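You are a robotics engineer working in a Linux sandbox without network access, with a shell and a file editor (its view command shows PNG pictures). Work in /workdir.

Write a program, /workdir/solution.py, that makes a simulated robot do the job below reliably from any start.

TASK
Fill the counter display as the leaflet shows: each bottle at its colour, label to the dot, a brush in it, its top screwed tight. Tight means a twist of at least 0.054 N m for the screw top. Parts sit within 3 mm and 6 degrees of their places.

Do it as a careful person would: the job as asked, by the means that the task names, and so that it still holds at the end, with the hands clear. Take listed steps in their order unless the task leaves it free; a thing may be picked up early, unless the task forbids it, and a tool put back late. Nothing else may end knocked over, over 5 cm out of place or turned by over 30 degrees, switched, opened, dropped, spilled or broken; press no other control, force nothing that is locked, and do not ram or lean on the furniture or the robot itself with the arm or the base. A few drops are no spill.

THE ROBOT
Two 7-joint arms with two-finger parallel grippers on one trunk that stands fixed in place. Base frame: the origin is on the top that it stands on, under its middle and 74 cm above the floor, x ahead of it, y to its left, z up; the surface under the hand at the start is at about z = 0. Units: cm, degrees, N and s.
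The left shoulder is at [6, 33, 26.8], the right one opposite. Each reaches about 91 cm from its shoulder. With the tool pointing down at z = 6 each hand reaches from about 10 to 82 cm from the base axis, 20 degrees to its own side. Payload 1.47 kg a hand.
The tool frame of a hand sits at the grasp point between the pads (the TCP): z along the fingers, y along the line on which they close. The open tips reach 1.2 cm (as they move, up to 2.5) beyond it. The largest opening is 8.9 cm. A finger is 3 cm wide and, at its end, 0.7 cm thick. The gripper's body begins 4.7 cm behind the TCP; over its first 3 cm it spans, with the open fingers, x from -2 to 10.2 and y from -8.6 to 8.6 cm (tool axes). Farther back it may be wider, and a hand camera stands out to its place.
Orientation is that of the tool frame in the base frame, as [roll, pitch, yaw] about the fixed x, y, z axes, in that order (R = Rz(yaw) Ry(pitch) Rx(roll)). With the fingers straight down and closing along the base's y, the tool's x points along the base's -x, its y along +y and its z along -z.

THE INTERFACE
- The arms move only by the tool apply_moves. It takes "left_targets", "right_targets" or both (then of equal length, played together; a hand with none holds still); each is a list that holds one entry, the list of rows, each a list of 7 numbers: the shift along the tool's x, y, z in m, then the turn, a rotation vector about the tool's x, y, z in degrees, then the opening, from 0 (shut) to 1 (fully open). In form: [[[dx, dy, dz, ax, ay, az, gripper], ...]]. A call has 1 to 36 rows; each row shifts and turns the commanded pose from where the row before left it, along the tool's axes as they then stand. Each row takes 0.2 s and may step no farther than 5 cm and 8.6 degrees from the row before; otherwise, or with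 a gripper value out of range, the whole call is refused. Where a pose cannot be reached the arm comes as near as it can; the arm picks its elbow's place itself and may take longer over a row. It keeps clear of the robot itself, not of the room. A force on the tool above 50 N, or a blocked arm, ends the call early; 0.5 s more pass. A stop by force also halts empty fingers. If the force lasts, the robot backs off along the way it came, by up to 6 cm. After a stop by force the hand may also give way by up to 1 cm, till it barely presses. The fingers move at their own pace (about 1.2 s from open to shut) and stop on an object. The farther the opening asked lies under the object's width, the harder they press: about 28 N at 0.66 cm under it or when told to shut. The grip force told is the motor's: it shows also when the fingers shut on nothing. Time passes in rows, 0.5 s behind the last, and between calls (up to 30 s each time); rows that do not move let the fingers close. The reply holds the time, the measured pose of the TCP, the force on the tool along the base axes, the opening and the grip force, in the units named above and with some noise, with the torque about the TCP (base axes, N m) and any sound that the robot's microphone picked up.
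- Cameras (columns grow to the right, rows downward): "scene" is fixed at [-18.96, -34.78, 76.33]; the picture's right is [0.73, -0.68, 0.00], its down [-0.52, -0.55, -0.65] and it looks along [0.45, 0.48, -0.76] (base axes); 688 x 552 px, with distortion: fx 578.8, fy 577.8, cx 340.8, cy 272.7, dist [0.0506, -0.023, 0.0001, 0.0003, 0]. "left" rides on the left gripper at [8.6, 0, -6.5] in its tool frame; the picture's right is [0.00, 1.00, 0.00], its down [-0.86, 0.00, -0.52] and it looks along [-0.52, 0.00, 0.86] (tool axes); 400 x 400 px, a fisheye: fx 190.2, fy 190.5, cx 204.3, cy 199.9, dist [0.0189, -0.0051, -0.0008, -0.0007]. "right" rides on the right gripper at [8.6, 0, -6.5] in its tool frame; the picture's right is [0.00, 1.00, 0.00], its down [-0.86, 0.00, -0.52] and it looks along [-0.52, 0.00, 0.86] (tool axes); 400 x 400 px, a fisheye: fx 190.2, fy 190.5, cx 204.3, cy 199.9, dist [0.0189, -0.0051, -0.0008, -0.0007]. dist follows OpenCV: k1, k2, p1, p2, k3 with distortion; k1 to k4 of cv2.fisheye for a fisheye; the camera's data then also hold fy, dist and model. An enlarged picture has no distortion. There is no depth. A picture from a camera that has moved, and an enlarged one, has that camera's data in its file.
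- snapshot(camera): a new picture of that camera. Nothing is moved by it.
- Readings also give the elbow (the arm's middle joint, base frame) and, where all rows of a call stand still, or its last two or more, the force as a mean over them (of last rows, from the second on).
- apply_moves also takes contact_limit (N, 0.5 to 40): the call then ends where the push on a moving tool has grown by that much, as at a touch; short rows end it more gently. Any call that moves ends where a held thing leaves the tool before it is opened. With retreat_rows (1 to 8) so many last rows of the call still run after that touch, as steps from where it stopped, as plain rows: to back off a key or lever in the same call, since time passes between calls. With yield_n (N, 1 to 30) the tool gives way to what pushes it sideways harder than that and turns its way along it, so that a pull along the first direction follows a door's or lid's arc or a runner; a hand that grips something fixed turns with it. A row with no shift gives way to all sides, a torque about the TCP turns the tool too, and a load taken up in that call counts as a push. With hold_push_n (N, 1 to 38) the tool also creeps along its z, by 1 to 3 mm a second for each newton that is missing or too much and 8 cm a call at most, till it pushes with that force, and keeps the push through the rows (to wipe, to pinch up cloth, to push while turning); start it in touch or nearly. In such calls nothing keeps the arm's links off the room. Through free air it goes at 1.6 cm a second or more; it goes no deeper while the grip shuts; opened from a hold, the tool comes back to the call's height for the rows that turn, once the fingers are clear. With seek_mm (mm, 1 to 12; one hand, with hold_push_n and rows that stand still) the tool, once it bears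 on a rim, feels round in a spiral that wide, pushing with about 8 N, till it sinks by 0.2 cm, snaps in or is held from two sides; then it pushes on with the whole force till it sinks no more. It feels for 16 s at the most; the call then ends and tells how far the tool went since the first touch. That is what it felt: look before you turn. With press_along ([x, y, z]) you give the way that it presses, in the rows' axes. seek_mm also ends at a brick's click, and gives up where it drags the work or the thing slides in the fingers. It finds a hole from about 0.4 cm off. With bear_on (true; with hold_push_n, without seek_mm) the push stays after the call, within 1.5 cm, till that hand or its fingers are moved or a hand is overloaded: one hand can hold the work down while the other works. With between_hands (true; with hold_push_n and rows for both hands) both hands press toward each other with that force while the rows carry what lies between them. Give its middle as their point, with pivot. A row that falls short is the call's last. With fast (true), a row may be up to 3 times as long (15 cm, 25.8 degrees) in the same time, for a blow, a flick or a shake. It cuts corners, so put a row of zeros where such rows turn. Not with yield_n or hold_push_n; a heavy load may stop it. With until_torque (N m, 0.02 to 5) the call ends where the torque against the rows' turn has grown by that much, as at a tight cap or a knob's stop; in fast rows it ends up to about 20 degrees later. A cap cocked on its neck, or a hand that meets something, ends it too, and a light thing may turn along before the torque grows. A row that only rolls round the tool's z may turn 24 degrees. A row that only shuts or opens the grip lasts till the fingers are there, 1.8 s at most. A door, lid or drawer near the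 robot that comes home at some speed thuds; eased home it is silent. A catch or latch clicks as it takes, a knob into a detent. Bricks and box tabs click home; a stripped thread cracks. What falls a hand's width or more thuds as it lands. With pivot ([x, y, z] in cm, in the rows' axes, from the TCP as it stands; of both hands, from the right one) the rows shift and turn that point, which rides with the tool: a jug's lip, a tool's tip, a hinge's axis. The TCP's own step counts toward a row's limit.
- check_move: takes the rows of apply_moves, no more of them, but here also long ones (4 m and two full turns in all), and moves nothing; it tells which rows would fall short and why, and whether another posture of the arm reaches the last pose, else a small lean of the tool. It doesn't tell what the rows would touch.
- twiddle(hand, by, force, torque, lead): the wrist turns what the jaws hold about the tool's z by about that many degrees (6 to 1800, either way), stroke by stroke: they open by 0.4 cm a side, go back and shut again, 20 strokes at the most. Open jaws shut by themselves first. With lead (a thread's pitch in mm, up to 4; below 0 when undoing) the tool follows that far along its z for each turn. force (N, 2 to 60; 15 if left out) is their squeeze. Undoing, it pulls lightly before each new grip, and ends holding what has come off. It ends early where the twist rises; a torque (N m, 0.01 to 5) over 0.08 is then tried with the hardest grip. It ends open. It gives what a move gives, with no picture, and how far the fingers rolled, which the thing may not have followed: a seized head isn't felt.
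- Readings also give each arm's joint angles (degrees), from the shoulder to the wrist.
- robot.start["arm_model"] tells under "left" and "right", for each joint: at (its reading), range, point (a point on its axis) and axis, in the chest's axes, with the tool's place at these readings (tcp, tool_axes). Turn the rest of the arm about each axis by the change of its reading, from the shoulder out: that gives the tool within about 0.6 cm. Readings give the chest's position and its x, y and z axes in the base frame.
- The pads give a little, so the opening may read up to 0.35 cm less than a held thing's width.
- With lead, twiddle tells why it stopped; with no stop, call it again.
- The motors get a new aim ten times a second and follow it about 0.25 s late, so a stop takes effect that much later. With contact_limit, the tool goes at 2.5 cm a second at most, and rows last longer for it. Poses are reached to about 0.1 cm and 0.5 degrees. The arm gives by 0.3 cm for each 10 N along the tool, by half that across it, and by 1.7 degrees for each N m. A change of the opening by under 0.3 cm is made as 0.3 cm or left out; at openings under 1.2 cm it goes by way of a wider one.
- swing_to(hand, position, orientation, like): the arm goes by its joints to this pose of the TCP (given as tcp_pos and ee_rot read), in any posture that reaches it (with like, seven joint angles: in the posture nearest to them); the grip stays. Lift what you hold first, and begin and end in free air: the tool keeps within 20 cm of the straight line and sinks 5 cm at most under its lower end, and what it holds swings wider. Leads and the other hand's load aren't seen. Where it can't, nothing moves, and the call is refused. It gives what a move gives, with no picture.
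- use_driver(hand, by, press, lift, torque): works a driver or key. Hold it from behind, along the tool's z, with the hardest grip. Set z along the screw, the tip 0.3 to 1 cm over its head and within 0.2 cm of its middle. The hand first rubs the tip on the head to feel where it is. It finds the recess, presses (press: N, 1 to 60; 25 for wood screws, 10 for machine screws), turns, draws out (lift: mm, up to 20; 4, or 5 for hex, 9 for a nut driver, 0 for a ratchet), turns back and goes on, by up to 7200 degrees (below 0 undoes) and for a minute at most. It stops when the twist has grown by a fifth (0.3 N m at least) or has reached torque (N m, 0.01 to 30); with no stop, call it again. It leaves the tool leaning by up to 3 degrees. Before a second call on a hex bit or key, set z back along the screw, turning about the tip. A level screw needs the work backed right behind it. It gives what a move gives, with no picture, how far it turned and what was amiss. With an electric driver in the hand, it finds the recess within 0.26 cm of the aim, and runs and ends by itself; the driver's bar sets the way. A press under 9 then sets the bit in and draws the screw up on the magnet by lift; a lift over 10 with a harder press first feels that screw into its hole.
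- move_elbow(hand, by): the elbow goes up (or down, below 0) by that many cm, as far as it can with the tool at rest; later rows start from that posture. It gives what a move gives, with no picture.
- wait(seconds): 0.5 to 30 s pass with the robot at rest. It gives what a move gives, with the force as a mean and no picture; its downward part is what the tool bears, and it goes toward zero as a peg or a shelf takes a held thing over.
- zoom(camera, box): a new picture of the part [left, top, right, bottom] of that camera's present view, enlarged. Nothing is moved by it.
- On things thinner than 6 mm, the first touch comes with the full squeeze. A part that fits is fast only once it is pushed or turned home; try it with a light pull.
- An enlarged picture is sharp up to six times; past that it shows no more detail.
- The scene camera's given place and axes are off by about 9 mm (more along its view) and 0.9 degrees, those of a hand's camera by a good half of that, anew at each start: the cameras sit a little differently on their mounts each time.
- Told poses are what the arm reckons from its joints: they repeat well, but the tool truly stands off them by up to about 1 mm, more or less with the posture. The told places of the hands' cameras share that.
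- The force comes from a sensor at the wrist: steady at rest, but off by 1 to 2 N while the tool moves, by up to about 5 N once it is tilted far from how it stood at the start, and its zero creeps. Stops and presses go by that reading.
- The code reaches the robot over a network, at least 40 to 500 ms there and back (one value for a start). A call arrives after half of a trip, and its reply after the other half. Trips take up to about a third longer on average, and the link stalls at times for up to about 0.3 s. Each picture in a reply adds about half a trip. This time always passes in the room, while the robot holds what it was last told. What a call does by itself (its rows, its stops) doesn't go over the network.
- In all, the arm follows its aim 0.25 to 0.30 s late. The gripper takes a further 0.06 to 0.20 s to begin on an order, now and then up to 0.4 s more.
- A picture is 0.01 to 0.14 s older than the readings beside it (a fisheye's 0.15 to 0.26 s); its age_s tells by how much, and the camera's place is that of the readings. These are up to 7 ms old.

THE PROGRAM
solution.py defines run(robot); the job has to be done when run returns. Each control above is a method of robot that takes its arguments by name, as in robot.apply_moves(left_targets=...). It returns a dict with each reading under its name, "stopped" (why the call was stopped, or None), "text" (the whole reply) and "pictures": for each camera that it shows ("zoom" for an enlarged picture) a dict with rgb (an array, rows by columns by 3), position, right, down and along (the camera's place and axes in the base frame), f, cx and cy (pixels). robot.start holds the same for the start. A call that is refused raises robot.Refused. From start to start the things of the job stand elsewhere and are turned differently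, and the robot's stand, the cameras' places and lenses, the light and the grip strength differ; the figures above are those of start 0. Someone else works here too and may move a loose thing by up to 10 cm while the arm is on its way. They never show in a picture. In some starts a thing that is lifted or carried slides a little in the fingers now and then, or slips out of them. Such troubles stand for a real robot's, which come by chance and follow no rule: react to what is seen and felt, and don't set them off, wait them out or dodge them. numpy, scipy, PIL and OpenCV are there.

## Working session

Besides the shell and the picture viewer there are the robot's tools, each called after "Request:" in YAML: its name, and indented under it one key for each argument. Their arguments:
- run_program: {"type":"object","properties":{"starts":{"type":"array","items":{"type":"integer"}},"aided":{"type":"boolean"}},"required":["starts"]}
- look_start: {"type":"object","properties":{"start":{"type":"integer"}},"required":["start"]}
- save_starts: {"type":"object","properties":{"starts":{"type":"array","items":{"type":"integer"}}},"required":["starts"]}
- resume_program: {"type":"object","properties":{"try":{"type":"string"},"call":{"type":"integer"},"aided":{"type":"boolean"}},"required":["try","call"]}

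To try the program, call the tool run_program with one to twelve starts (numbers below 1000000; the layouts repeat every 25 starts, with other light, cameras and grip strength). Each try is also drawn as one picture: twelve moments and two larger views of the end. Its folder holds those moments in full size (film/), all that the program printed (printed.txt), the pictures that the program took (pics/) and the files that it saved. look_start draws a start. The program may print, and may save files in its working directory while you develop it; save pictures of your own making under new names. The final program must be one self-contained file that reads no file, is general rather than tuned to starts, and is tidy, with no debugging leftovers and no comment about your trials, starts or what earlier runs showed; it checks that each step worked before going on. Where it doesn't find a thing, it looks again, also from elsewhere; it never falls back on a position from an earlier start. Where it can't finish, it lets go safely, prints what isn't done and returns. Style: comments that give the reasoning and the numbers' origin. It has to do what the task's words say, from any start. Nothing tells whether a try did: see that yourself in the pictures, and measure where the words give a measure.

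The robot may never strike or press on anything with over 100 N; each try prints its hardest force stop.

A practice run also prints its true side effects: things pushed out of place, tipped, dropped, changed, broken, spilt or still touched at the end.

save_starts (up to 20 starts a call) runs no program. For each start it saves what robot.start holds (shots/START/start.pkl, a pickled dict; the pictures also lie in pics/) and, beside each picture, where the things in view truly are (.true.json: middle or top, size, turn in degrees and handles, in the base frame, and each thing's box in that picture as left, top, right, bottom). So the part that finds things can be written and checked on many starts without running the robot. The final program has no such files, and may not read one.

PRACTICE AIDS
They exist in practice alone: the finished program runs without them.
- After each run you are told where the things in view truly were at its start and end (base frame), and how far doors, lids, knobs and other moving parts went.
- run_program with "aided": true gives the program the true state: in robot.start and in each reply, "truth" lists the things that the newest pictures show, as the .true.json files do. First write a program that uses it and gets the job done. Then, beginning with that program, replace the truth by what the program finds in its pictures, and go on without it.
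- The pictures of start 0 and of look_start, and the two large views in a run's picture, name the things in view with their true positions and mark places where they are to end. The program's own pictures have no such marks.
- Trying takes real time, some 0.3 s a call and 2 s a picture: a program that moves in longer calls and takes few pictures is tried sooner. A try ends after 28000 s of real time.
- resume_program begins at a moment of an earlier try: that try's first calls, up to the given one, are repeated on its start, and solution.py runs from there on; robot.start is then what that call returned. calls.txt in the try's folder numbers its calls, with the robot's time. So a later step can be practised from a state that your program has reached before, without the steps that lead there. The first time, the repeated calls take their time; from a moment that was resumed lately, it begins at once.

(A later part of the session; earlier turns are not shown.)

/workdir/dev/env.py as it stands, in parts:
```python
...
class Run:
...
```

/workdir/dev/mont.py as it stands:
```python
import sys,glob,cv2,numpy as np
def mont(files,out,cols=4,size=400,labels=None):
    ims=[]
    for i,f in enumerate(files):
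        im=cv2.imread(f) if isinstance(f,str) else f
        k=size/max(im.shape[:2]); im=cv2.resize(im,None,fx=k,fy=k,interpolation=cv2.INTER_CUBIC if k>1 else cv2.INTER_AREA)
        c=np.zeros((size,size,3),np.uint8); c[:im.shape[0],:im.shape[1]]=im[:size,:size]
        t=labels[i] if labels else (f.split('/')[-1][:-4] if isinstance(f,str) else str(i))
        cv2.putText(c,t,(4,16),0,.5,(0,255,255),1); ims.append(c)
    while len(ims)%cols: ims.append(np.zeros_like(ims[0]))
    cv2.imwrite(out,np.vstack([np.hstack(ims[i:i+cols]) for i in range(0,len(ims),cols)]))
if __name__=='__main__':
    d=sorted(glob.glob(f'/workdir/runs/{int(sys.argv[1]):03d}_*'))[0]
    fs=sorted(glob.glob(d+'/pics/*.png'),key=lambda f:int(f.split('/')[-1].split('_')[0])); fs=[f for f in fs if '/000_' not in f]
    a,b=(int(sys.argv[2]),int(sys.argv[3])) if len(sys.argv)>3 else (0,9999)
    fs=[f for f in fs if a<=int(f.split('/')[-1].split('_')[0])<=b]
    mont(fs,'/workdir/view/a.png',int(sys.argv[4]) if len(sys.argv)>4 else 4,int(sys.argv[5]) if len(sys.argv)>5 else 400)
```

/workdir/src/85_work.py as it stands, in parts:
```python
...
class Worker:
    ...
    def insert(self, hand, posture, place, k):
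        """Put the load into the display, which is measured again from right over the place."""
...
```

```bash
cd /workdir; cat src/66_close.py src/70_eyes.py
```

```text
# ======================================================================================
# Small things in enlarged pictures: what they are, where, and which way round
# ======================================================================================

def cylinder(radius, bottom, top):
    return np.vstack([circle(radius, bottom), circle(radius, top)])


# The convex part of each thing that stands out (of a bottle, the polish in its glass),
# and the faint parts that tell its ends apart.
CORES = {"bottle": box_corners((2.44, 2.44, 3.06)) + (0, 0, 1.83),
         "top": cylinder(TOP_WIDTH / 2, 0, TOP_LENGTH),
         "brush": cylinder(HEAD_WIDTH / 2, BRUSH_LENGTH - 1, BRUSH_LENGTH),
         "card": box_corners((CARD_LENGTH, CARD_THICKNESS, 9.8)) + (0, 0, 6.1)}
STEMS = {"bottle": cylinder(0.65, 3.7, BOTTLE_HEIGHT), "brush": cylinder(0.17, 0, 4.2)}

# How a thing can rest with its core over the origin, and the yaws that look different.
LYING = {"bottle": Pose((-1.83, 0, BOTTLE_WIDTH / 2), rot("y", 90)),
         "top": Pose((-TOP_LENGTH / 2, 0, TOP_WIDTH / 2), rot("y", 90)),
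         "brush": Pose((-4.7, 0, 0.15), rot("y", 84))}
STANCES = [("bottle", Pose(), range(0, 90, 10)), ("top", Pose(), [0]),
           ("bottle", LYING["bottle"], range(0, 360, 10)), ("top", LYING["top"], range(0, 180, 10)),
           ("brush", LYING["brush"], range(0, 360, 6))]


def plain_part(thing):
    """The core's points that can be relied on: a bottle's glass sides mirror the table."""
    points = CORES[thing.kind]
    if thing.kind == "bottle":
        return points[np.argsort(thing.pose.at(points)[:, 2])[4:]]
    return points


def match_shape(views, thing, turns, reach):
    """The score and pose, near a thing's own, at which its silhouettes fit the views best."""
    pitch, half = 0.1, 60
    middle = thing.pose.at(plain_part(thing).mean(axis=0))
    points = patch(middle, reach + 6, pitch, middle[2])
    shown = [np.where(picture.inside(picture.project(points)), picture.sample(image, points), 0.3)
             for picture, image in views]
    stem = [STEMS[thing.kind]] if thing.kind in STEMS and thing.base is None else []
    stance = thing.pose.shifted(-middle * (1, 1, 0))

    def shadow(parts, pose, eye):
        mask = np.zeros((2 * half + 1,) * 2, np.float32)
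        for part in parts:
            rays = pose.at(part) - eye
            on_plane = eye + rays * (middle[2] - eye[2]) / rays[:, 2:]
            cells = (on_plane - middle)[:, 1::-1] / pitch + half
            cv2.fillConvexPoly(mask, cv2.convexHull(np.int32(cells * 8)), 1, shift=3)
        return mask

    def scores(yaw):
        pose, total = upright(middle * (1, 1, 0), yaw) @ stance, 0.0
        for (picture, _), image in zip(views, shown):
            plain = shadow([plain_part(thing)] + stem, pose, picture.camera.p)
            whole = shadow([CORES[thing.kind]] + stem, pose, picture.camera.p)
            rim = cv2.dilate(whole, np.ones((3, 3)), iterations=4) - whole
            total = total + correlate(image, contrast(plain + whole, rim)) / len(views)
        return total

    score, place = best_place(points, scores, turns, middle, reach)
    return score, place @ stance


def locate(pictures, thing, turns=(-10, 0, 10), reach=1.0):
    """A small thing's pose near its supposed one, and how well that fits, from 0 to 1."""
    views = [(picture, picture.tinted) for picture in pictures]
    if thing.base is not None:      # a brush's head, against the wood of the rack
        wood = thing.pose.at(circle(1.6, RACK_TOP - thing.pose.p[2]))
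        views = [(p, p.unlike(np.median(p.sample(p.tint, wood), axis=0))) for p in pictures]
    is_round = thing.kind != "bottle" and abs(thing.pose.R[2, 2]) > 0.9
    score, pose = match_shape(views, thing, [0] if is_round else turns, reach)
    pose, fitting, growth = fit_outline(views, plain_part(thing), pose, 2 if is_round else 3,
                                        far_only=thing.kind == "bottle")
    return (score + fitting * (abs(growth) < 0.12)) / 2, pose


def locate_card(picture, card):
    pale = np.minimum(picture.tinted, np.exp(picture.logs.min(axis=2) - picture.table[1]))
    pose, fitting, _ = fit_outline([(picture, pale)], CORES["card"], card.pose,
                                   reaches=(1.0, 0.6, 0.3, 0.2, 0.12))
    return fitting, pose


def recognise(pictures, near, reach):
    """How well the likeliest small thing about here fits, and that thing."""
    found = []
    for kind, stance, yaws in STANCES:
        score, pose = locate(pictures, Thing(kind, stance.shifted(near * (1, 1, 0))), yaws, reach)
        found.append((score, Thing(kind, pose)))
    dbg("recognise", near, np.array([score for score, _ in found]))  # DBG
    return max(found, key=lambda pair: pair[0])


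def inked(picture, face):
    """How much fine dark print a face bears: 1 or more on a label, under 0.4 on glass."""
    steps = np.linspace(-0.78, 0.78, 48)
    bright = picture.sample(picture.logs, face.at(grid(steps, steps, [0])[:, :, 0])).mean(axis=2)
    lines = cv2.morphologyEx(cv2.blur(bright, (1, 5)), cv2.MORPH_BLACKHAT, np.ones((1, 17)))
    return float(lines.mean()) / 0.06


def hollow(picture, face):
    """How much darker a bore is than its rim: 1 or more at a top's open end."""
    bore, rim = (picture.sample(picture.logs, face.at(circle(radius, 0))).mean(axis=1)
                 for radius in (0.45, 0.78))
    return float(np.median(rim - bore)) / 0.12


END_FOR_END = Pose((0, 0, TOP_LENGTH), rot("y", 180))

# The turns that leave a thing's shape as it is, the face (z outward) that tells them apart,
# and the measure of what marks that face.
MARKS = {"bottle": ([upright((0, 0, 0), 90 * k) for k in range(4)],
                    Pose((0, -BOTTLE_WIDTH / 2, 2.15), rot("x", 90)), inked),
         "top": ([Pose(), END_FOR_END], Pose((0, 0, 0), rot("x", 180)), hollow)}


def faces(thing):
    turns, face, _ = MARKS[thing.kind]
    return [thing.pose @ turned @ face for turned in turns]


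def read_marks(picture, thing):
    """Note what a picture shows of a thing's faces. Tells if that turned the thing's frame."""
    if thing.kind not in MARKS:
        return False
    turns, _, measure = MARKS[thing.kind]
    for k, face in enumerate(faces(thing)):
        if unit(picture.camera.p - face.p) @ face.R[:, 2] > 0.33:
            thing.marks[k] = np.fmax(thing.marks[k], measure(picture, face))
    best = int(np.nan_to_num(thing.marks, nan=0.5).argmax())
    thing.pose, thing.marks = thing.pose @ turns[best], np.roll(thing.marks, -best)
    return best != 0


def colour_at(picture, points):
    """A colour as its way from grey, at most 1 long and free of the picture's own cast."""
    tint = np.median(picture.sample(picture.tint, points), axis=0) - picture.table[0] + TABLE_TINT
    away = (tint - GREY_TINT) * (1.15, 1.0)
    return away / (norm(away) + 0.3)


def polish_colour(picture, bottle):
    upper = bottle.pose.at(plain_part(bottle))
    return colour_at(picture, upper.mean(axis=0) + circle(0.98, 0))


# ======================================================================================
# Looking: where to hold a camera, and what its pictures add to the room
# ======================================================================================

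SIGHT_LINES = [UP] + [level(yaw) * np.cos(np.radians(rise)) + UP * np.sin(np.radians(rise))
                      for rise in (72, 55, 40) for yaw in range(0, 360, 20)]
GOOD_FIT = 0.69     # things fit by 0.75 or more, a riser's leg by 0.65 at most


def from_above(line):
    return np.degrees(np.arccos(min(line[2], 1.0))) / 12


class Eyes:
    def __init__(self, room, mover):
        self.room, self.mover = room, mover
        self.forget()

    def forget(self):
        self.survey = []    # whole pictures of the table as it stands now
        self.dot_colours = [[] for _ in DOTS]

    def take_up(self, options, target, skip=(), sight=True):
        """Bring a hand to the best of (cost, (hand, pose)) that sees the target."""
        obstacles = {hand: self.mover.obstacles(hand, target) for hand in self.room.hands}
        screens = {hand: self.mover.obstacles(hand, target, skip) for hand in self.room.hands}

        def solve(option):
            hand, pose = option
            if pose.p[2] - 2.5 < TRAVEL_FLOOR + 1:
                return None
            for cost, posture, _ in obstacles[hand].postures([pose], self.mover.balls(hand), 2):
                if not sight or screens[hand].sees(posture, pose.at(hand.mount.place), target):
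                    return cost, (hand, posture, pose)
            return None

        options = [(cost + self.mover.cost_of(option[0]), option) for cost, option in options]
        for hand, posture, pose in itertools.islice(ranked(options, solve), 3):
            try:
                self.mover.go(hand, posture, pose, target)
                hand.move(pose, rest=0)
                return hand
            except Trouble as trouble:
                dbg("view failed", trouble)  # DBG
                continue
        return None

    def look_from(self, cameras, target, skip=(), hands=None, sight=True):
        """Hold a camera at the best of (cost, place), with the target clear of the fingers."""
        options = []
        costs, places = vec(*[cost for cost, _ in cameras]), vec(*[p for _, p in cameras])
        for hand in hands or self.room.hands:
            if norm((target - hand.arm.shoulder)[:2]) > 85:
                continue
            for yaw, tilt in itertools.product(range(0, 360, 30), (10, -15, 35)):
                R = tool_down(yaw, tilt)
                right, down, along = ((target - places) @ R @ CAMERA_AXES).T
                sideways, upward = np.degrees(np.arctan2([right, -down], along))
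                # The fingertips come into view 7 degrees under the picture's middle, and
                # the fisheye grows blurred toward its edge.
                cost = costs + (abs(tilt - 10) + np.hypot(sideways, upward)) / 80
                options += [(cost[i], (hand, Pose(places[i] - R @ hand.mount.place, R)))
                            for i in np.flatnonzero((np.abs(sideways) < 30) & (upward > 4)
                                                    & (upward < 38))]
        return self.take_up(options, target, skip, sight)

    def close_up(self, target, radius, cost_of_line, skip=()):
        """An enlarged picture, along the best line of sight that a camera can take up."""
        cameras = [(cost_of_line(line) + more, target + (15 + radius + 8 * more) * line)
                   for line in SIGHT_LINES for more in (0, 1) if cost_of_line(line) < 5]
        hand = cameras and self.look_from(cameras, target, skip)
        return hand.zoom(target, radius) if hand else None

    def overview(self, x, y, height=38.0, hands=None):
        """Add a whole picture from about this place, looking down."""
        cameras = [(norm(vec(*shift)) / 6, vec(x, y, height) + shift)
                   for shift in itertools.product((0, 6), (-6, 0, 6), (0, 6))]
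        hand = self.look_from(cameras, vec(x, y, 0), hands=hands, sight=False)
        return hand and self.add(hand.snapshot())

    def add(self, picture):
        self.survey.append(picture)
        # The walls can't stand nearer than the table reaches.
        points = grid(np.arange(5, 45, 2), np.arange(-120, 121), [0])[:, :, 0]
        seen = points[0, picture.sample(picture.bare, points).mean(axis=0) > 0.25, 1]
        self.room.sides = [min([self.room.sides[0], *seen + 1]),
                           max([self.room.sides[1], *seen - 1])]
        return picture

    def find_display(self, before=None):
        """The display's pose, from anywhere on the table or from near where it was before."""
        y0 = 0 if before is None else before.p[1]
        yaws = range(0, 360, 4) if before is None else before.yaw + np.arange(-60, 61, 3)
        for x, y in ((30, 0), (30, 25), (30, -25), (15, 15), (15, -15), (40, 0)):
            picture = self.overview(x, y0 + y)
            pose = picture and search_display(picture, vec(22, y0 + y, 0), 32, yaws)
            if pose is not None and before is None:
                return pose
            if pose is not None:
                picture = self.close_up(pose.at((0, 0, DISPLAY_TOP)), 15,
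                                        lambda line: from_above(line) / 2 + 2 * line @ pose.R[:, 1],
                                        self.room.things)
                dots = measure_dots(picture, pose, 1.5) if picture else {}
                if len(dots) > 3 and self.are_right(picture, dots):
                    return display_from_dots(dots, pose)
        raise Trouble("the display is not to be seen")

    def are_right(self, picture, dots):
        """A display that was moved by a whole pitch shows other colours at the same places."""
        return all(norm(colour_at(picture, dot + circle(0.4, 0))
                        - np.median(self.dot_colours[k], axis=0)) < 0.4 for k, dot in dots.items())

    def learn_camera(self, hand, display):
        """Fit a camera's mount to the dots.

        Turning the hand shows where the camera sits beside the tool's axis, two heights
        show how far back, and going along the row shows how it is turned.
        """
        sightings = []
        for along, height, turned in ((-4, 15, -135), (4, 15, -45), (-4, 15, 45), (4, 15, 135),
                                      (-17, 28, 120), (17, 28, 60), (0, 28, -60)):
            middle = display.at((along, 1.5, 0))
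            outward = heading(display.p - hand.arm.shoulder)
            options = [(distance / 2 + abs(more) / 10,
                        (hand, Pose(middle + distance * level(outward + way) + UP * height,
                                    tool_down(outward + turned + more))))
                       for distance in (0, 4, 8, 12) for way in (0, -60, 60, 180)
                       for more in (0, -20, 20) if distance or not way]
            if self.take_up(options, display.at((0, 0, DISPLAY_TOP)), sight=False) is None:
                continue
            whole = self.add(hand.snapshot())
            rough = search_display(whole, display.p, 2.5, display.yaw + np.arange(-8, 9, 4))
            picture = hand.zoom(display.at((0, 0, DISPLAY_TOP)), 15)
            if rough is None or picture is None:
                continue
            for k, dot in measure_dots(picture, rough, 1.5).items():
                sightings.append((picture, k, picture.project(dot)))
                self.dot_colours[k].append(colour_at(picture, dot + circle(0.4, 0)))
        if (len({picture for picture, _, _ in sightings}) < 4
                or len({k for _, k, _ in sightings}) < len(DOTS)):
            raise Trouble(f"the {hand.side} camera saw too few dots")
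        display, miss = calibrate(hand.mount, sightings, display)
        dbg("mount", hand.side, hand.mount.place, hand.mount.twist, display.p, display.yaw, len(sightings), round(miss, 3))  # DBG
        if miss > 0.06:
            raise Trouble(f"the {hand.side} camera's views of the dots don't agree")
        return display

    def examine(self, spot):
        """The small thing at a spot of the map, or None."""
        pictures = [self.close_up(spot + UP * 1.7, 5, from_above)]
        if pictures[0] is None:
            return None
        score, thing = recognise(pictures, spot, 2.0)
        first = unit(pictures[0].camera.p - spot)
        if score > 0.45 and (score < 0.75 or first[2] < 0.85):
            second = self.close_up(spot + UP * 1.7, 5,
                                   lambda line: from_above(line) / 2 + 4 * (line @ first > 0.9))
            pictures += [second] if second else []
            score, thing = recognise(pictures, spot, 2.0)
        if score < GOOD_FIT:
            return None
        if thing.kind == "bottle":
            thing.colour = polish_colour(pictures[0], thing)
        for picture in pictures:
            read_marks(picture, thing)
        return thing

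    def confirm(self, picture, thing):
        """Measure a thing again where it is supposed to be."""
        if picture is None:
            raise Missing(thing, thing.middle)
        steepness = unit(picture.camera.p - thing.middle)[2]
        if thing.kind == "card":
            score, pose = locate_card(picture, thing)
        elif thing.kind == "bottle":
            score, pose = locate([picture], thing, [0], 0.2)
        else:
            score, pose = locate([picture], thing)
        dbg("confirm", thing.kind, score, pose.p - thing.pose.p, pose.gap(thing.pose)[1], steepness)  # DBG
        # Seen from low down, a thing stands against more than the table.
        if score < (0.55 if steepness > 0.65 else 0.35):
            raise Missing(thing, thing.middle)
        if thing.kind == "bottle":
            # Unless the view is steep, the neck hides the edge that tells how far off it is.
            pose = thing.pose.toward(pose, float(np.clip((steepness - 0.82) / 0.12, 0, 1)))
        elif steepness < 0.65 and thing.kind != "card":
            pose = thing.pose.toward(pose, 0.5)
        thing.pose = pose

    def study(self, thing):
        """Look at the card's face, and at other things until the label or open end is known."""
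        if thing.kind == "card":
            picture = self.close_up(thing.middle, 11, skip=[thing, thing.base],
                                    cost_of_line=lambda v: 4 - 4 * abs(v @ thing.pose.R[:, 1]))
            self.confirm(picture, thing)
        for _ in range(3):
            if thing.is_oriented:
                return
            normals = vec(*[face.R[:, 2] for face in faces(thing)])[np.isnan(thing.marks)]

            def cost_of_line(line):
                facing = normals @ line
                return 5.5 - 3.5 * np.sum(np.minimum(facing[facing > 0.42], 0.6))

            picture = self.close_up(thing.middle, 4.5, cost_of_line, [thing])
            if picture is None:
                return
            read_marks(picture, thing)
            dbg("marks", thing.kind, thing.marks)  # DBG

    def measure_display(self, hand, near):
        """Set the display's pose from the dots that a hand sees about a place in it."""
        display = self.room.all("display")[0]
        dots = {}
        for x, radius in ((near[0], 9), (0.6 * near[0], 15)):
            picture = hand.zoom(display.pose.at((x, 0.5, DISPLAY_TOP)), radius)
            more = measure_dots(picture, display.pose, 0.8) if picture else {}
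            if not self.are_right(picture, more):
                raise Missing(display, display.middle)
            dots.update(more)
            if len(dots) >= 2:
                break
        if not dots:
            hand.failed_postures.append(hand.posture)
            raise Missing(display, display.middle)
        pose = display_from_dots(dots, display.pose)
        dbg("dots", list(dots), pose.local(display.pose.at(near)) - near, wrap(pose.yaw - display.pose.yaw))  # DBG
        self.room.shift(display, pose)
```

```bash
cd /workdir; cat dev/few.py dev/x2.py dev/wrap.py dev/tr.sh dev/build.py; ls runs | tail -5; W=150 dev/tr.sh 26 7 0 3000 | grep -n -E "screw|TIGHT|feel top|sought" | head -70
```

```text
def _few(**counts):
    def do(self):
        self.finder.look_round(); dump(self,'seen'); _S['few']=True; _S['job']=self
        for kind,n in counts.items():
            if kind=='top' and _S.get('upright_first'):
                for t in self.room.all('top'): t.troubles=-1*t.pose.is_upright
            STEPS[kind]=n; self.step(kind)
    Job.do=do
def _truth(name,near):
    T=[t for t in _S['truth'] or [] if t['name']==name]
    return min(T,key=lambda t:norm(vec(*t['centre'])-near),default=None)
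def report(job):
    D=_truth('counter display',vec(0,0,0))
    if not D: return
    P=upright(vec(*D['centre'])*(1,1,0),D['yaw']); d=job.room.all('display')[0].pose
    if abs(wrap(P.yaw-d.yaw))>90: P=P@upright((0,0,0),180)
    P=P@Pose((0,-3.3,0))
    for name,y in (('square bottle',3.2),('bottle brush insert',3.2),('screw top',3.2),('header card',7.42)):
        out=[]
        for t in _S['truth']:
            c=P.local(t['centre'])
            if t['name']==name and abs(c[0])<16 and -2<c[1]<9: out.append('(%.1f %.1f z%.1f y%d t%d)'%((c[0]%5-2.5) if y<5 else c[0],c[1]-y,c[2],wrap(t['yaw']-D['yaw']),t['tilt']))
        dbg('REPORT',name,*out)
_few(bottle=3,brush=3,top=3,card=1)
_wd=Job.withdraw
def wd(self):
    _wd(self); d=self.room.all('display')[0]
    self.eyes.close_up(d.pose.at((0,3,5)),17,lambda v: abs(v[2]-.64)*4+3+3*v@d.pose.R[:,1],self.room.things)
    report(self)
Job.withdraw=wd
# ---- development wrapper ----
import pickle as _pk, time as _tm, sys as _sys, traceback as _tb
np.set_printoptions(precision=2,suppress=True,linewidth=250)
_S={'log':[],'t':0,'f':None,'truth':None,'link':None}
def dbg(*a):
    if _S['f'] is None: _S['f']=open('trace.txt','w')
    print('%.0f'%_S['t'],*[round(float(x),2) if isinstance(x,(float,np.floating)) else x for x in a],file=_S['f'],flush=True)
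_call=Link.call
def _logged(self,control,**a):
    _S['link']=self
    try: r=_call(self,control,**a)
    except Trouble as e:
        h=a.get('hand'); dbg('REFUSED',control,e,h and np.array(a.get('like',[])),h and self.readings[h+'_joint angles'],h and self.readings[('left' if h=='right' else 'right')+'_joint angles']); raise
    _S['t']=self.readings['time']; _S['n']=_S.get('n',0)+1
    if r.get('truth') is not None: _S['truth']=r['truth']
    odd=[l for l in r['text'].split('\n') if not l.startswith(('left_','right_','chest','time','left joints','right joints')) and 'changed by as much' not in l]
    odd=[l[:200] for l in odd]
    if odd and control not in('snapshot','zoom'): dbg('  TEXT',control,odd)
    if control in('snapshot','zoom'): _S['data']={k:v for k,v in list(r['pictures'].values())[0].items() if k!='rgb'}
    return r
Link.call=_logged
def _wrap_pic(name):
    f=getattr(Hand,name)
    def g(self,*a):
        p=f(self,*a)
        if p is not None:
            p.n=len(_S['log']); fr=_sys._getframe(1)
            _S['log'].append(dict(tag=fr.f_code.co_name,up=fr.f_back.f_code.co_name,side=self.side,data=_S['data'],tool=(p.tool.p,p.tool.R),truth=_S['truth'],t=_S['t'],args=a,q=self.posture,oq=np.array(self.link.readings[('left' if self.side=='right' else 'right')+'_joint angles']),w=self.opening,load=self.load and (self.load.kind,self.hold.p,self.hold.R),call=_S['n']))
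            _S.setdefault('mounts',{})[self.side]=self.mount
        return p
    setattr(Hand,name,g)
_wrap_pic('snapshot'); _wrap_pic('zoom')
def _finish(main):
    def run(robot):
        t0=_tm.time(); _S['start']={k:v for k,v in robot.start.items() if k!='pictures'}
        try: main(robot)
        except Exception: dbg(_tb.format_exc()); print(_tb.format_exc()[-600:])
        _pk.dump(dict(log=_S['log'],start=_S['start'],mounts={s:(m.place,m.twist) for s,m in _S.get('mounts',{}).items()}),open('log.pkl','wb')); dbg('END real',_tm.time()-t0,'cpu',_tm.process_time())
    return run
if 'run' in globals(): run=_finish(run)
def _state(job):
    def P(p): return p and (p.p,p.R)
    T=job.room.things
    return dict(things=[dict(kind=t.kind,pose=P(t.pose),base=T.index(t.base) if t.base in T else None,home=t.home,marks=t.marks,colour=t.colour) for t in T],
      hands=[dict(side=h.side,load=T.index(h.load) if h.load in T else None,hold=P(h.hold),asked=h.asked,failed=list(h.failed_postures),mount=(h.mount.place,h.mount.twist)) for h in job.room.hands],
      readings={k:v for k,v in job.link.readings.items() if k not in('pictures','truth')},sides=job.room.sides,field=job.room.furniture.field.astype(np.float16),working=job.mover.working and job.mover.working.side,dots=job.eyes.dot_colours)
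def dump(job,name):
    _S['k']=_S.get('k',0)+1
    if _S['k']<12: _pk.dump(_state(job),open('state_%s_%d.pkl'%(name,_S['t']),'wb'))
def truth_of(kind,near):
    N={'bottle':'square bottle','brush':'bottle brush insert','top':'screw top','card':'header card','display':'counter display'}
    T=[t for t in _S['truth'] or [] if t['name']==N[kind]]
    t=min(T,key=lambda t:norm(vec(*t['centre'])-near),default=None)
    return t and (vec(*t['centre'])-near,t['yaw'],t['tilt'])
#!/bin/bash
# tr.sh RUN START [from_time] [to_time] [exclude regex]
f=$(ls -d /workdir/runs/$(printf %03d $1)_start$2)/trace.txt
awk -v a=${3:-0} -v b=${4:-999999} '($1+0>=a && $1+0<=b) || $1!~/^[0-9]/' $f | grep -v "every row is in reach\|${5:-recognise}" | sed 's/  */ /g; s/\[ /[/g; s/\. / /g; s/\.\]/]/g; s/ \]/]/g' | awk '{k=$2 $3 $4 $5 $6} k!=p && k!=pp && k!=ppp {print} {ppp=pp; pp=p; p=k}' | cut -c1-${W:-150}
import sys,glob,re
def source(dbg=True):
    s=''.join(open(f).read() for f in sorted(glob.glob('/workdir/src/*.py')))
    if not dbg: s=''.join(l for l in s.splitlines(True) if '# DBG' not in l)
    return s.rstrip()+'\n'
if __name__=='__main__':
    if sys.argv[1]=='final': s=source(False)
    else: s=source()+'\n'+open('/workdir/dev/wrap.py').read()+''.join(open('/workdir/dev/'+f).read() for f in sys.argv[2:])
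    open('/workdir/solution.py','w').write(s); compile(s,'solution.py','exec'); print(len(s.splitlines()),'lines')
025_start7
026_start14
026_start3
026_start7
026_start9
39:328 sought [-0.14 -0.34 0.06] [0.95 -0.2 -0.19]
58:458 sought [-0.16 -1.16 -0] [-0.25 0 -0.56]
95:665 feel top -0.01 0.0
96:668 TIGHTEN [(np.float64(3.8), 'left', array([109., -98., -47., 167., -49., 106., -18])), (np.float64(0.4), 'right', array([77., 18., -0., 105., 0., 5
99:679 screw 0.0 300 0.0 [-1.1 1 -0.3] 9.17
100:689 screw 165.0 135.0 0.01 [-1.7 0 3.1] 9.05
101:696 screw 300.0 0.0 -0.0 [-1.4 0.3 2.6] 8.94
102:704 screw 300.0 345 -0.01 [-1 0.9 0.1] 8.87
103:712 screw 465.0 180.0 -0.01 [-1.9 0.2 2.9] 8.75
104:721 screw 629.9 15.1 -0.01 [-1.4 0.1 2.8] 8.64
105:724 screw 644.9 0.1 -0.02 [-1.7 0.1 2.6] 8.63
106:731 screw 644.9 345 0.01 [-0.9 1 0.4] 8.45
108:735 screw 703.0 286.9 -0.01 [-1.3 0.4 1.2] 8.41
109:736 screw 709.2 280.7 -0.0 [-1 1 0.4] 8.37
110:737 screw 711.7 278.2 -0.09 [-0.7 1 0.5] 8.37
111:739 screw 716.0 273.9 -0.04 [0 0.4 0.8] 8.37
112:740 screw 721.5 268.4 0.01 [-0.6 1 0.1] 8.37
113:741 screw 725.7 264.2 -0.0 [-1.5 1.1 0.3] 8.36
114:742 screw 730.9 259.0 -0.01 [-1.5 1.3 0.2] 8.37
115:744 screw 735.9 254.0 -0.01 [-0.7 0.7 0.4] 8.35
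116:745 screw 739.9 250.0 -0.0 [-0.5 0.6 0.5] 8.35
117:746 screw 743.5 246.4 -0.0 [-0.9 0.8 0.1] 8.35
118:747 screw 747.9 242.0 -0.0 [-1.1 1.3 0.2] 8.34
119:748 screw 752.7 237.2 -0.0 [-1.3 1.6 -0.1] 8.33
120:750 screw 758.0 231.9 0.02 [-0.7 1.3 0.1] 8.32
121:751 screw 761.4 228.5 -0.0 [-0.4 1.1 0.1] 8.32
122:752 screw 766.0 223.9 0.01 [-0.7 1.3 0.3] 8.32
123:753 screw 770.1 219.8 -0.0 [-1.5 0.6 0.5] 8.31
124:754 screw 774.0 215.9 0.01 [-1.5 1.7 0.4] 8.31
125:756 screw 777.6 212.3 -0.01 [-1.7 1.5 0.3] 8.3
126:757 screw 782.2 207.7 0.0 [-0.7 0.9 0.2] 8.27
127:758 screw 786.3 203.6 0.0 [-1 1.8 0.4] 8.27
128:759 screw 789.7 200.2 0.0 [-1.3 1.3 0.2] 8.29
129:760 screw 793.9 196.0 0.01 [-0.8 1.3 0.1] 8.29
130:762 screw 798.5 191.4 0.01 [-0.9 0.9 0.2] 8.28
131:763 screw 802.3 187.6 0.01 [-1.4 0.8 0.7] 8.26
132:764 screw 806.1 183.8 0.0 [-1 1.6 0.3] 8.26
133:765 screw 810.1 179.8 0.0 [-1 1.5 0.5] 8.27
134:766 screw 815.0 174.9 0.0 [-1 1.2 0.4] 8.28
135:768 screw 818.9 171.0 0.01 [-1 1.6 0] 8.28
136:769 screw 822.59 167.31 0.0 [-1.3 1.3 0.4] 8.26
137:770 screw 825.99 163.91 -0.01 [-0.6 1.7 0.4] 8.27
138:771 screw 829.69 160.21 0.02 [-0.7 1.2 0] 8.26
139:772 screw 834.99 154.91 0.01 [-0.7 1.3 0] 8.25
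140:774 screw 838.39 151.51 0.0 [-0.8 1.3 0.1] 8.25
141:775 screw 841.29 148.61 0.0 [-0.8 1.2 0.1] 8.26
142:776 screw 843.99 145.91 0.01 [-0.3 0.8 0.4] 8.26
143:777 screw 847.19 142.71 0.02 [-0.1 0.8 0.1] 8.26
144:778 screw 851.59 138.31 0.0 [-0.4 1.2 0.6] 8.26
145:779 screw 853.59 136.31 0.0 [-0.2 1.6 0.3] 8.26
146:781 screw 856.49 133.41 0.01 [-0.7 0.9 0.1] 8.26
147:782 screw 859.79 130.11 0.02 [-0.4 1.5 0.4] 8.28
148:783 screw 862.69 127.21 0.01 [-0.7 1 0.1] 8.28
149:784 screw 864.69 125.21 0.02 [-0.7 0.7 0] 8.27
150:785 screw 868.09 121.81 -0.01 [0.2 0.8 0.3] 8.27
151:786 screw 870.59 119.31 -0.0 [-0.1 0.9 0.6] 8.27
152:787 screw 872.59 117.31 -0.02 [0.1 1.3 0.4] 8.31
153:788 screw 876.19 113.71 0.07 [1.1 0.3 1.2] 8.36
154:789 screw 878.19 111.71 0.01 [-0.9 1.2 -0.3] 8.35
155:791 screw 893.19 96.71 0.02 [-0.6 0.9 0.6] 8.08
156:793 screw 899.99 89.91 0.01 [-0.8 0.7 0.5] 8.08
157:794 screw 905.19 84.71 0.01 [-0.8 0.7 0.6] 8.06
158:795 screw 910.59 79.31 0.03 [-0.5 -0.4 0.9] 8.07
159:796 screw 917.68 72.22 0.03 [-0.9 -0.2 0.7] 8.04
160:798 screw 924.08 65.82 0.01 [-0.6 0.8 0] 8.01
161:799 screw 928.18 61.72 0.03 [-0.2 0.3 -0.1] 8.02
162:800 screw 935.78 54.12 0.03 [-0.8 0.4 0.4] 7.99
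163:801 screw 938.87 51.03 0.02 [-0.5 0.9 0] 8.0
164:803 screw 944.97 44.93 0.03 [-1.1 0.5 0.4] 8.0
165:804 screw 949.27 40.63 0.02 [-0.5 0.4 0.3] 8.0
```

```bash
cd /workdir; ls runs/026_start7 | head -20; for r in runs/02[0-5]_start*; do n=$(grep -c " screw " $r/trace.txt 2>/dev/null); echo $r $n; done; grep " screw " runs/025_start7/trace.txt | head -24 | cut -c1-100
```

```text
calls.txt
film
film.png
log.pkl
pics
printed.txt
solution.py
state_seen_228.pkl
state_trouble_1129.pkl
state_trouble_1332.pkl
state_trouble_348.pkl
state_trouble_566.pkl
state_trouble_826.pkl
state_trouble_864.pkl
trace.txt
runs/020_start0 0
runs/020_start14 0
runs/020_start3 0
runs/020_start9 0
runs/021_start0 0
runs/021_start3 0
runs/022_start0 0
runs/022_start14 0
runs/022_start3 0
runs/022_start9 0
runs/023_start14 0
runs/023_start2 0
runs/023_start9 0
runs/024_start14 4
runs/024_start3 0
runs/024_start7 0
runs/024_start9 3
runs/025_start0 13
runs/025_start2 30
runs/025_start7 13
669 screw 0.0 285 0.0 [-0.9  0.9 -0.8] 8.66
678 screw 164.8 120.2 -0.02 [-1.2  1.  -1. ] 8.71
684 screw 284.8 0.2 -0.01 [-1.   1.1 -0.7] 8.69
691 screw 284.8 345 0.0 [-1.   1.2 -0.4] 8.67
699 screw 449.7 180.1 -0.01 [-1.   1.1 -0.1] 8.67
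707 screw 614.6 15.2 -0.0 [-1.   1.  -0.2] 8.7
710 screw 629.7 0.1 0.0 [-1.1  0.9 -0.1] 8.71
716 screw 629.7 345 0.01 [-1.4  0.8  0.1] 8.75
724 screw 794.4 180.3 0.01 [-1.2  1.3  0. ] 8.69
732 screw 959.5 15.2 0.01 [-1.2  1.   0.3] 8.7
734 screw 974.5 0.2 0.01 [-1.1  1.  -0.2] 8.7
741 screw 974.5 345 -0.0 [-0.9  1.2  0.1] 8.62
749 screw 1139.3 180.2 -0.0 [-1.1  0.8 -0.2] 8.69
```

```bash
cd /workdir; W=170 dev/tr.sh 26 14 560 2370 "recognise\| screw \|marks\|plan " | head -150
```

```text
566 confirm top 0.89 [0.22 -0 0] 0.43 0.49
572 gripped top right 1.88 [-0.01 -0 0.05]
573 PUT home 2.3 [9.69 11.48 5.5] [-13 -72 99 103 15 82 100]
586 REFUSED swing_to it found no way there; nothing moved [29.72 80.06 141.39 61.4 -30.48 -36.65 64.31] [-24.2, 20.3, 94.3, 89.3, 131.9, 47.4, -19.4] [83.0, -25.2, 0.5, 5
592 TROUBLE there is no free way for the right arm
592 PUT home 2.3 [9.69 11.48 5.5] [167 72 -81 103 15 82 100]
592 PUT stand 2.3 [13 -12 0] [-27 -9 49 159 48 80 -163]
612 set down top -0.08 [-0.1 -1.2 -0.3]
626 TAKE top 0 [25.6 32.42 0.95] right lean 90.0 [73 51 -0 62 0 66 -113]
635 confirm top 0.95 [0.06 0.03 0] 0.04 0.86
642 gripped top right 1.88 [0.04 -0.04 -0.04]
643 PUT lie 2.3 [40.2 4.31 0.95] [49 18 0 116 -0 45 132]
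661 set down top 0.0 [-0.1 0.2 0]
664 TAKE top 0 [40 6 0.95] left lean 58.0 [-15 -5 41 151 68 32 64]
680 confirm top 0.8 [-0.19 -0.23 0] 0.2 0.5
686 gripped top left 1.16 [-0 0.01 -0.03]
688 TROUBLE a top isn't where it was
707 spots [0.97 0.96 0.94 0.73 0.7 0.68 0.49 0.46 0.44 0.43 0.4 0.4 0.4 0.4 0.39 0.39 0.39 0.3]
712 TAKE top 0 [38.07 31.85 0.95] right lean 58.0 [83 54 -11 65 -26 59 -85]
727 confirm top 0.94 [0.18 0.02 0] 0.12 0.49
727 TROUBLE the top is turned otherwise than it seemed
727 REFUSED swing_to it found no way there; nothing moved [-28.57 -25 0 55 0 35 0] [3.2, -25.0, 0.1, 55.2, 0.1, 34.7, 0.0] [81.8, 54.5, -9.6, 63.9, -27.6, 60.4, -84.6]
727 view failed there is no free way for the left arm
727 view failed there is no free way for the left arm
727 view failed there is no free way for the left arm
727 TAKE top 0 [21.25 41.31 0.95] left lean 38.0 [-97 9 28 144 18 76 -164]
747 confirm top 0.91 [-0.01 -0.03 0] 0.1 0.92
753 gripped top left 1.88 [-0.02 -0.04 -0.01]
754 PUT stand 2.3 [13 0 0] [68 19 5 116 6 83 10]
770 set down top 0.03 [0.4 0.1 0.6]
796 TROUBLE a top isn't where it was
816 spots [0.89 0.81 0.78 0.7 0.61 0.6 0.47 0.45 0.44 0.43 0.41 0.41 0.38 0.3 0.26 0.21 0.21 0.21]
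823 TAKE top 0 [15.63 44.08 0.95] left lean 58.0 [-24 -18 3 160 -13 68 -17]
827 confirm top 0.85 [-0.09 -0.08 0] 0.14 0.5
833 gripped top left 1.88 [-0.01 -0.04 -0]
834 PUT home 2.3 [9.69 11.48 5.5] [130 -35 13 172 -43 79 140]
841 dots [2, 3, 4, 5] [-0.06 0.09 0] 0.03
852 feel top -0.09 1.45
856 TEXT apply_moves ['the left tool went since the first touch: [-0.08, -0.04, -1.41]', 'stopped in row 2 (left hand): it sank and bears again, or is held from two sides
856 sought 0.02 [0 0.06 -0.04] [0.16 0.6 0.02]
860 TIGHTEN [(np.float64(0.6), 'left', array([80., -52., 0., 168., 0., 64., 119])), (np.float64(1.5), 'right', array([85., 0., -0., 128., 0., 52., -164]))]
864 dots [0, 1, 2] [0.05 0.03 0] -0.12
869 gripped top left 1.83 [0.02 -0.01 -0.01]
925 TEXT apply_moves ['stopped in row 8 (left hand): the torque grew by the amount asked; the commanded pose is now the measured one']
1038 TROUBLE the top doesn't get tight
1046 TAKE top 1 [40.21 50.53 0.95] left lean 58.0 [3 -18 -22 164 -78 27 -69]
1050 confirm top 0.94 [0.08 0.21 0] 0.04 0.5
1050 TROUBLE the top is turned otherwise than it seemed
1050 TIGHTEN [(np.float64(0.9), 'left', array([80., -52., -0., 168., -0., 64., 119])), (np.float64(1.5), 'right', array([85., 0., 0., 128., -0., 52., -164]))]
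1059 dots [0, 1, 2] [0.06 0.02 0] 0.02
1065 gripped top left 1.88 [0.02 -0.03 -0.03]
1068 TEXT apply_moves ['stopped in row 2 (left hand): the torque grew by the amount asked; the commanded pose is now the measured one']
1486 TROUBLE the left hand fell short by 1.1 cm
1486 TAKE top 1 [38.16 31.86 0.95] left lean 90.0 [63 -32 -64 155 -40 48 -153]
1492 confirm top 0.91 [0.02 0.01 0] 0.0 0.87
1498 gripped top left 1.88 [0.01 -0.04 0.01]
1500 PUT lie 2.3 [33.84 28.31 0.95] [6 -25 -0 165 0 40 -89]
1510 set down top 0.0 [0.3 -0.3 1.2]
1514 TAKE top 1 [34 30 0.95] left lean 58.0 [-1 -10 -22 154 30 55 -139]
1520 confirm top 0.94 [-0.22 0.04 0] 0.25 1.0
1526 gripped top left 1.88 [-0.01 0.07 0.03]
1528 PUT home 2.3 [14.59 12.12 5.5] [24 8 20 131 18 96 17]
1535 dots [1, 2] [0.06 0.01 0] 0.01
1547 feel top 0.07 0.02
1550 TIGHTEN [(np.float64(0.6), 'left', array([68., -50., 0., 167., 0., 63., 107])), (np.float64(1.4), 'right', array([79., 2., -0., 125., 0., 52., -140]))]
1556 dots [1, 2, 3] [-0.13 0.01 0] 0.05
1561 gripped top left 1.88 [0.02 0 0.04]
1613 TEXT apply_moves ['stopped in row 10 (left hand): the torque grew by the amount asked; the commanded pose is now the measured one']
1734 TROUBLE the top doesn't get tight
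1734 TAKE top 5 [40.25 50.63 0.95] left lean 90.0 [-27 -3 -0 145 -0 38 -147]
1748 confirm top 0.95 [0.01 -0.02 0] 0.01 0.87
1755 gripped top left 1.88 [-0.04 0.02 -0]
1756 PUT lie 2.3 [34.02 28.3 0.95] [6 -25 0 165 -0 40 -83]
1768 set down top -0.11 [-0.1 0.1 1]
1771 TAKE top 5 [34 30 0.95] left lean 58.0 [-0 -13 -24 157 31 52 45]
1778 confirm top 0.87 [-0.02 -0.15 0] 0.44 0.5
1784 gripped top left 1.88 [0.04 -0.05 -0.03]
1786 PUT home 2.3 [34.41 15.27 5.5] [4 -24 -7 166 71 59 -136]
1786 REFUSED swing_to it found no way there; nothing moved [3.71 -23.84 -7.31 166.24 71.27 59.36 -135.79] [1.4, -18.0, -18.5, 160.2, 33.2, 51.2, 50.2] [78.8, -24.9, 0.8, 
1786 TROUBLE there is no free way for the left arm
1786 PUT home 2.3 [34.41 15.27 5.5] [60 -60 -77 173 0 25 -88]
1793 dots [4, 1, 2, 3] [-0.02 -0.04 0] 0.04
1805 feel top -0.05 0.44
1823 TEXT apply_moves ['the left tool went since the first touch: [0.17, 0.45, -0.13]']
1823 sought -0.09 [-0.32 -0.22 -0.34] [-0.27 0.61 -0.81]
1827 TIGHTEN [(np.float64(0.8), 'left', array([32., -21., -0., 150., -0., 52., 131])), (np.float64(1.4), 'right', array([60., 21., 0., 101., -0., 58., -160]))]
1834 dots [4, 1, 2, 3] [0.03 -0.03 0] 0.02
1841 gripped top left 1.88 [0.01 0.01 0.01]
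1894 TEXT apply_moves ['stopped in row 11 (left hand): the torque grew by the amount asked; the commanded pose is now the measured one']
2012 TROUBLE the top doesn't get tight
2012 TIGHTEN [(np.float64(0.5), 'left', array([68., -50., -0., 167., -0., 63., 107])), (np.float64(1.4), 'right', array([79., 3., -0., 125., 0., 52., -140]))]
2016 dots [1, 2, 3] [0.01 0.05 0] 0.05
2022 gripped top left 1.88 [-0.01 0.01 -0.05]
2025 TEXT apply_moves ['stopped in row 2 (left hand): the torque grew by the amount asked; the commanded pose is now the measured one']
2346 TROUBLE the top doesn't get tight
2346 TIGHTEN [(np.float64(0.8), 'left', array([80., -52., 0., 168., 0., 64., 90])), (np.float64(1.5), 'right', array([85., -0., 0., 129., 0., 52., -164]))]
2351 dots [1, 2, 3, 4] [0.02 -0.04 0] -0.16
2357 gripped top left 1.12 [-0.01 -0.02 0.01]
2359 TROUBLE a top isn't where it was
2370 REPORT square bottle (-0.4 -2.4 z3.6 y-2 t90) (-2.1 0.8 z3.6 y-121 t90) (-0.0 0.3 z3.7 y0 t0)
2370 REPORT bottle brush insert (2.0 1.1 z3.5 y-113 t90) (-0.1 0.3 z4.5 y-86 t0) (-0.4 -3.3 z3.5 y178 t90)
2370 REPORT header card
2370 END real 1556.95 cpu 171.45
```

```bash
cd /workdir; cat dev/pics.py | head -40; python3 dev/pics.py 26 14 640 700 "" 4 330
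```

```text
from env import *
# pics.py RUN START t0 t1 [filter tag] [cols] [size]
r=Run(f'/workdir/runs/{int(sys.argv[1]):03d}_start{sys.argv[2]}'); tag=sys.argv[5] if len(sys.argv)>5 else ''
I=[i for i,e in enumerate(r.log) if float(sys.argv[3])<=e['t']<=float(sys.argv[4]) and (not tag or e['tag'] in tag.split(',') or e['up'] in tag.split(','))]
mont([r.files[i] for i in I][:30],'/workdir/view/a.png',int(sys.argv[6]) if len(sys.argv)>6 else 5,int(sys.argv[7]) if len(sys.argv)>7 else 280,['%d %d %s'%(i,r.log[i]['t'],r.log[i]['tag'] if r.log[i]['tag']!='close_up' else r.log[i]['up']) for i in I])
```

View /workdir/view/a.png

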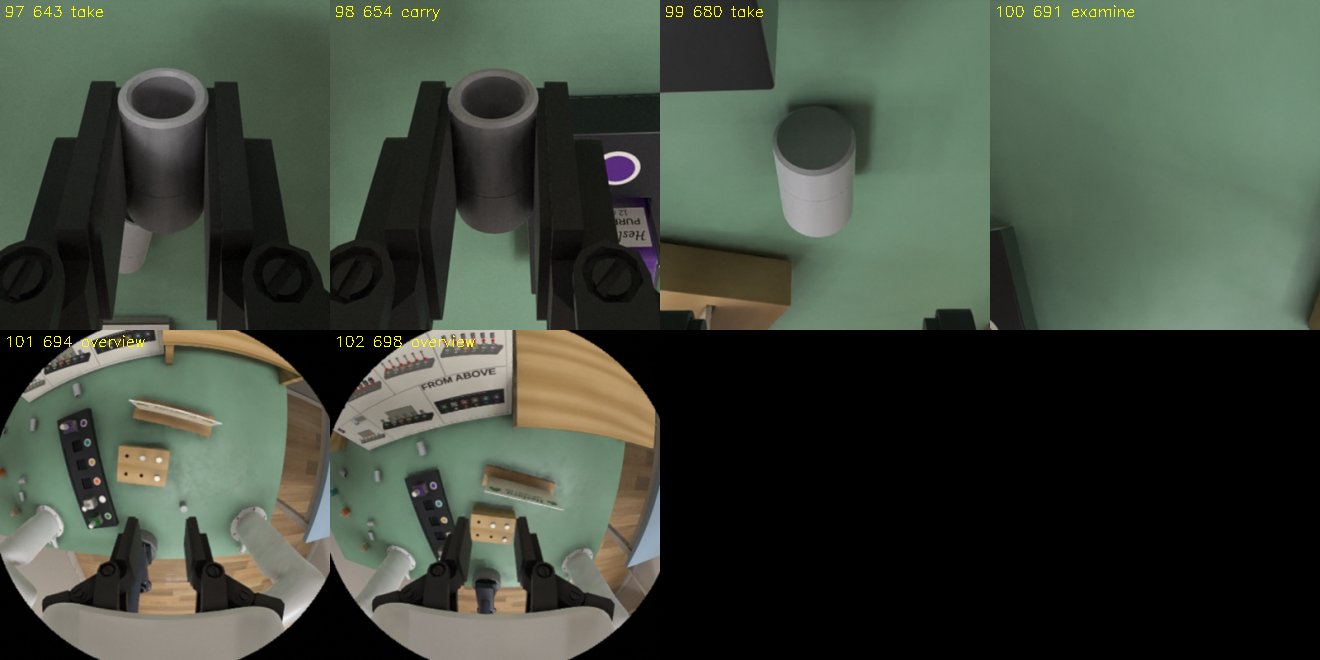

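```bash
cd /workdir/dev; cat > /tmp/q.py <<'E'
import sys; sys.path.insert(0,'/workdir/dev')
from env import *
r=Run('/workdir/runs/026_start14')
for e in r.log:
    if 655<=e['t']<=830 and e['tag'] in('take','overview','close_up'):
        print(int(e['t']),e['tag'],[(np.round(t['centre'][:2],1).tolist(),int(t['tilt'])) for t in e['truth'] if t['name']=='screw top'])
E
python3 /tmp/q.py | cut -c1-230
```

```text
680 take [([13.0, -12.0], 0), ([21.3, 41.3], 90), ([39.8, 6.0], 90)]
691 close_up [([13.0, -12.0], 0), ([21.3, 41.3], 90), ([44.4, 15.1], 90)]
694 overview [([13.0, -12.0], 0), ([21.3, 41.3], 90)]
698 overview [([13.0, -12.0], 0), ([21.3, 41.3], 90), ([44.4, 15.1], 90)]
701 overview [([13.0, -12.0], 0), ([21.3, 41.3], 90)]
704 overview [([13.0, -12.0], 0), ([21.3, 41.3], 90)]
707 overview [([13.0, -12.0], 0), ([21.3, 41.3], 90)]
712 close_up [([13.0, -12.0], 0), ([21.3, 41.3], 90)]
726 take [([13.0, -12.0], 0), ([21.3, 41.3], 90)]
746 take [([13.0, -12.0], 0), ([21.3, 41.3], 90)]
754 take [([13.0, -12.0], 0), ([21.2, 41.2], 90)]
776 close_up [([13.0, -12.0], 0), ([13.1, 0.2], 180)]
782 overview [([13.0, -12.0], 0), ([13.1, 0.2], 180)]
786 overview [([13.0, -12.0], 0), ([13.1, 0.2], 180)]
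789 overview [([13.0, -12.0], 0), ([13.1, 0.2], 180)]
793 overview [([13.0, -12.0], 0), ([13.1, 0.2], 180)]
795 overview [([13.0, -12.0], 0), ([13.1, 0.2], 180)]
799 close_up [([13.0, -12.0], 0), ([13.1, 0.2], 180)]
802 overview [([13.0, -12.0], 0), ([13.1, 0.2], 180)]
807 overview [([13.0, -12.0], 0), ([13.1, 0.2], 180)]
809 overview [([13.0, -12.0], 0), ([13.1, 0.2], 180)]
813 overview [([13.0, -12.0], 0), ([13.1, 0.2], 180)]
816 overview [([13.0, -12.0], 0), ([13.1, 0.2], 180)]
822 close_up [([13.0, -12.0], 0), ([13.1, 0.2], 180)]
827 take [([13.0, -12.0], 0), ([13.1, 0.2], 180)]
```

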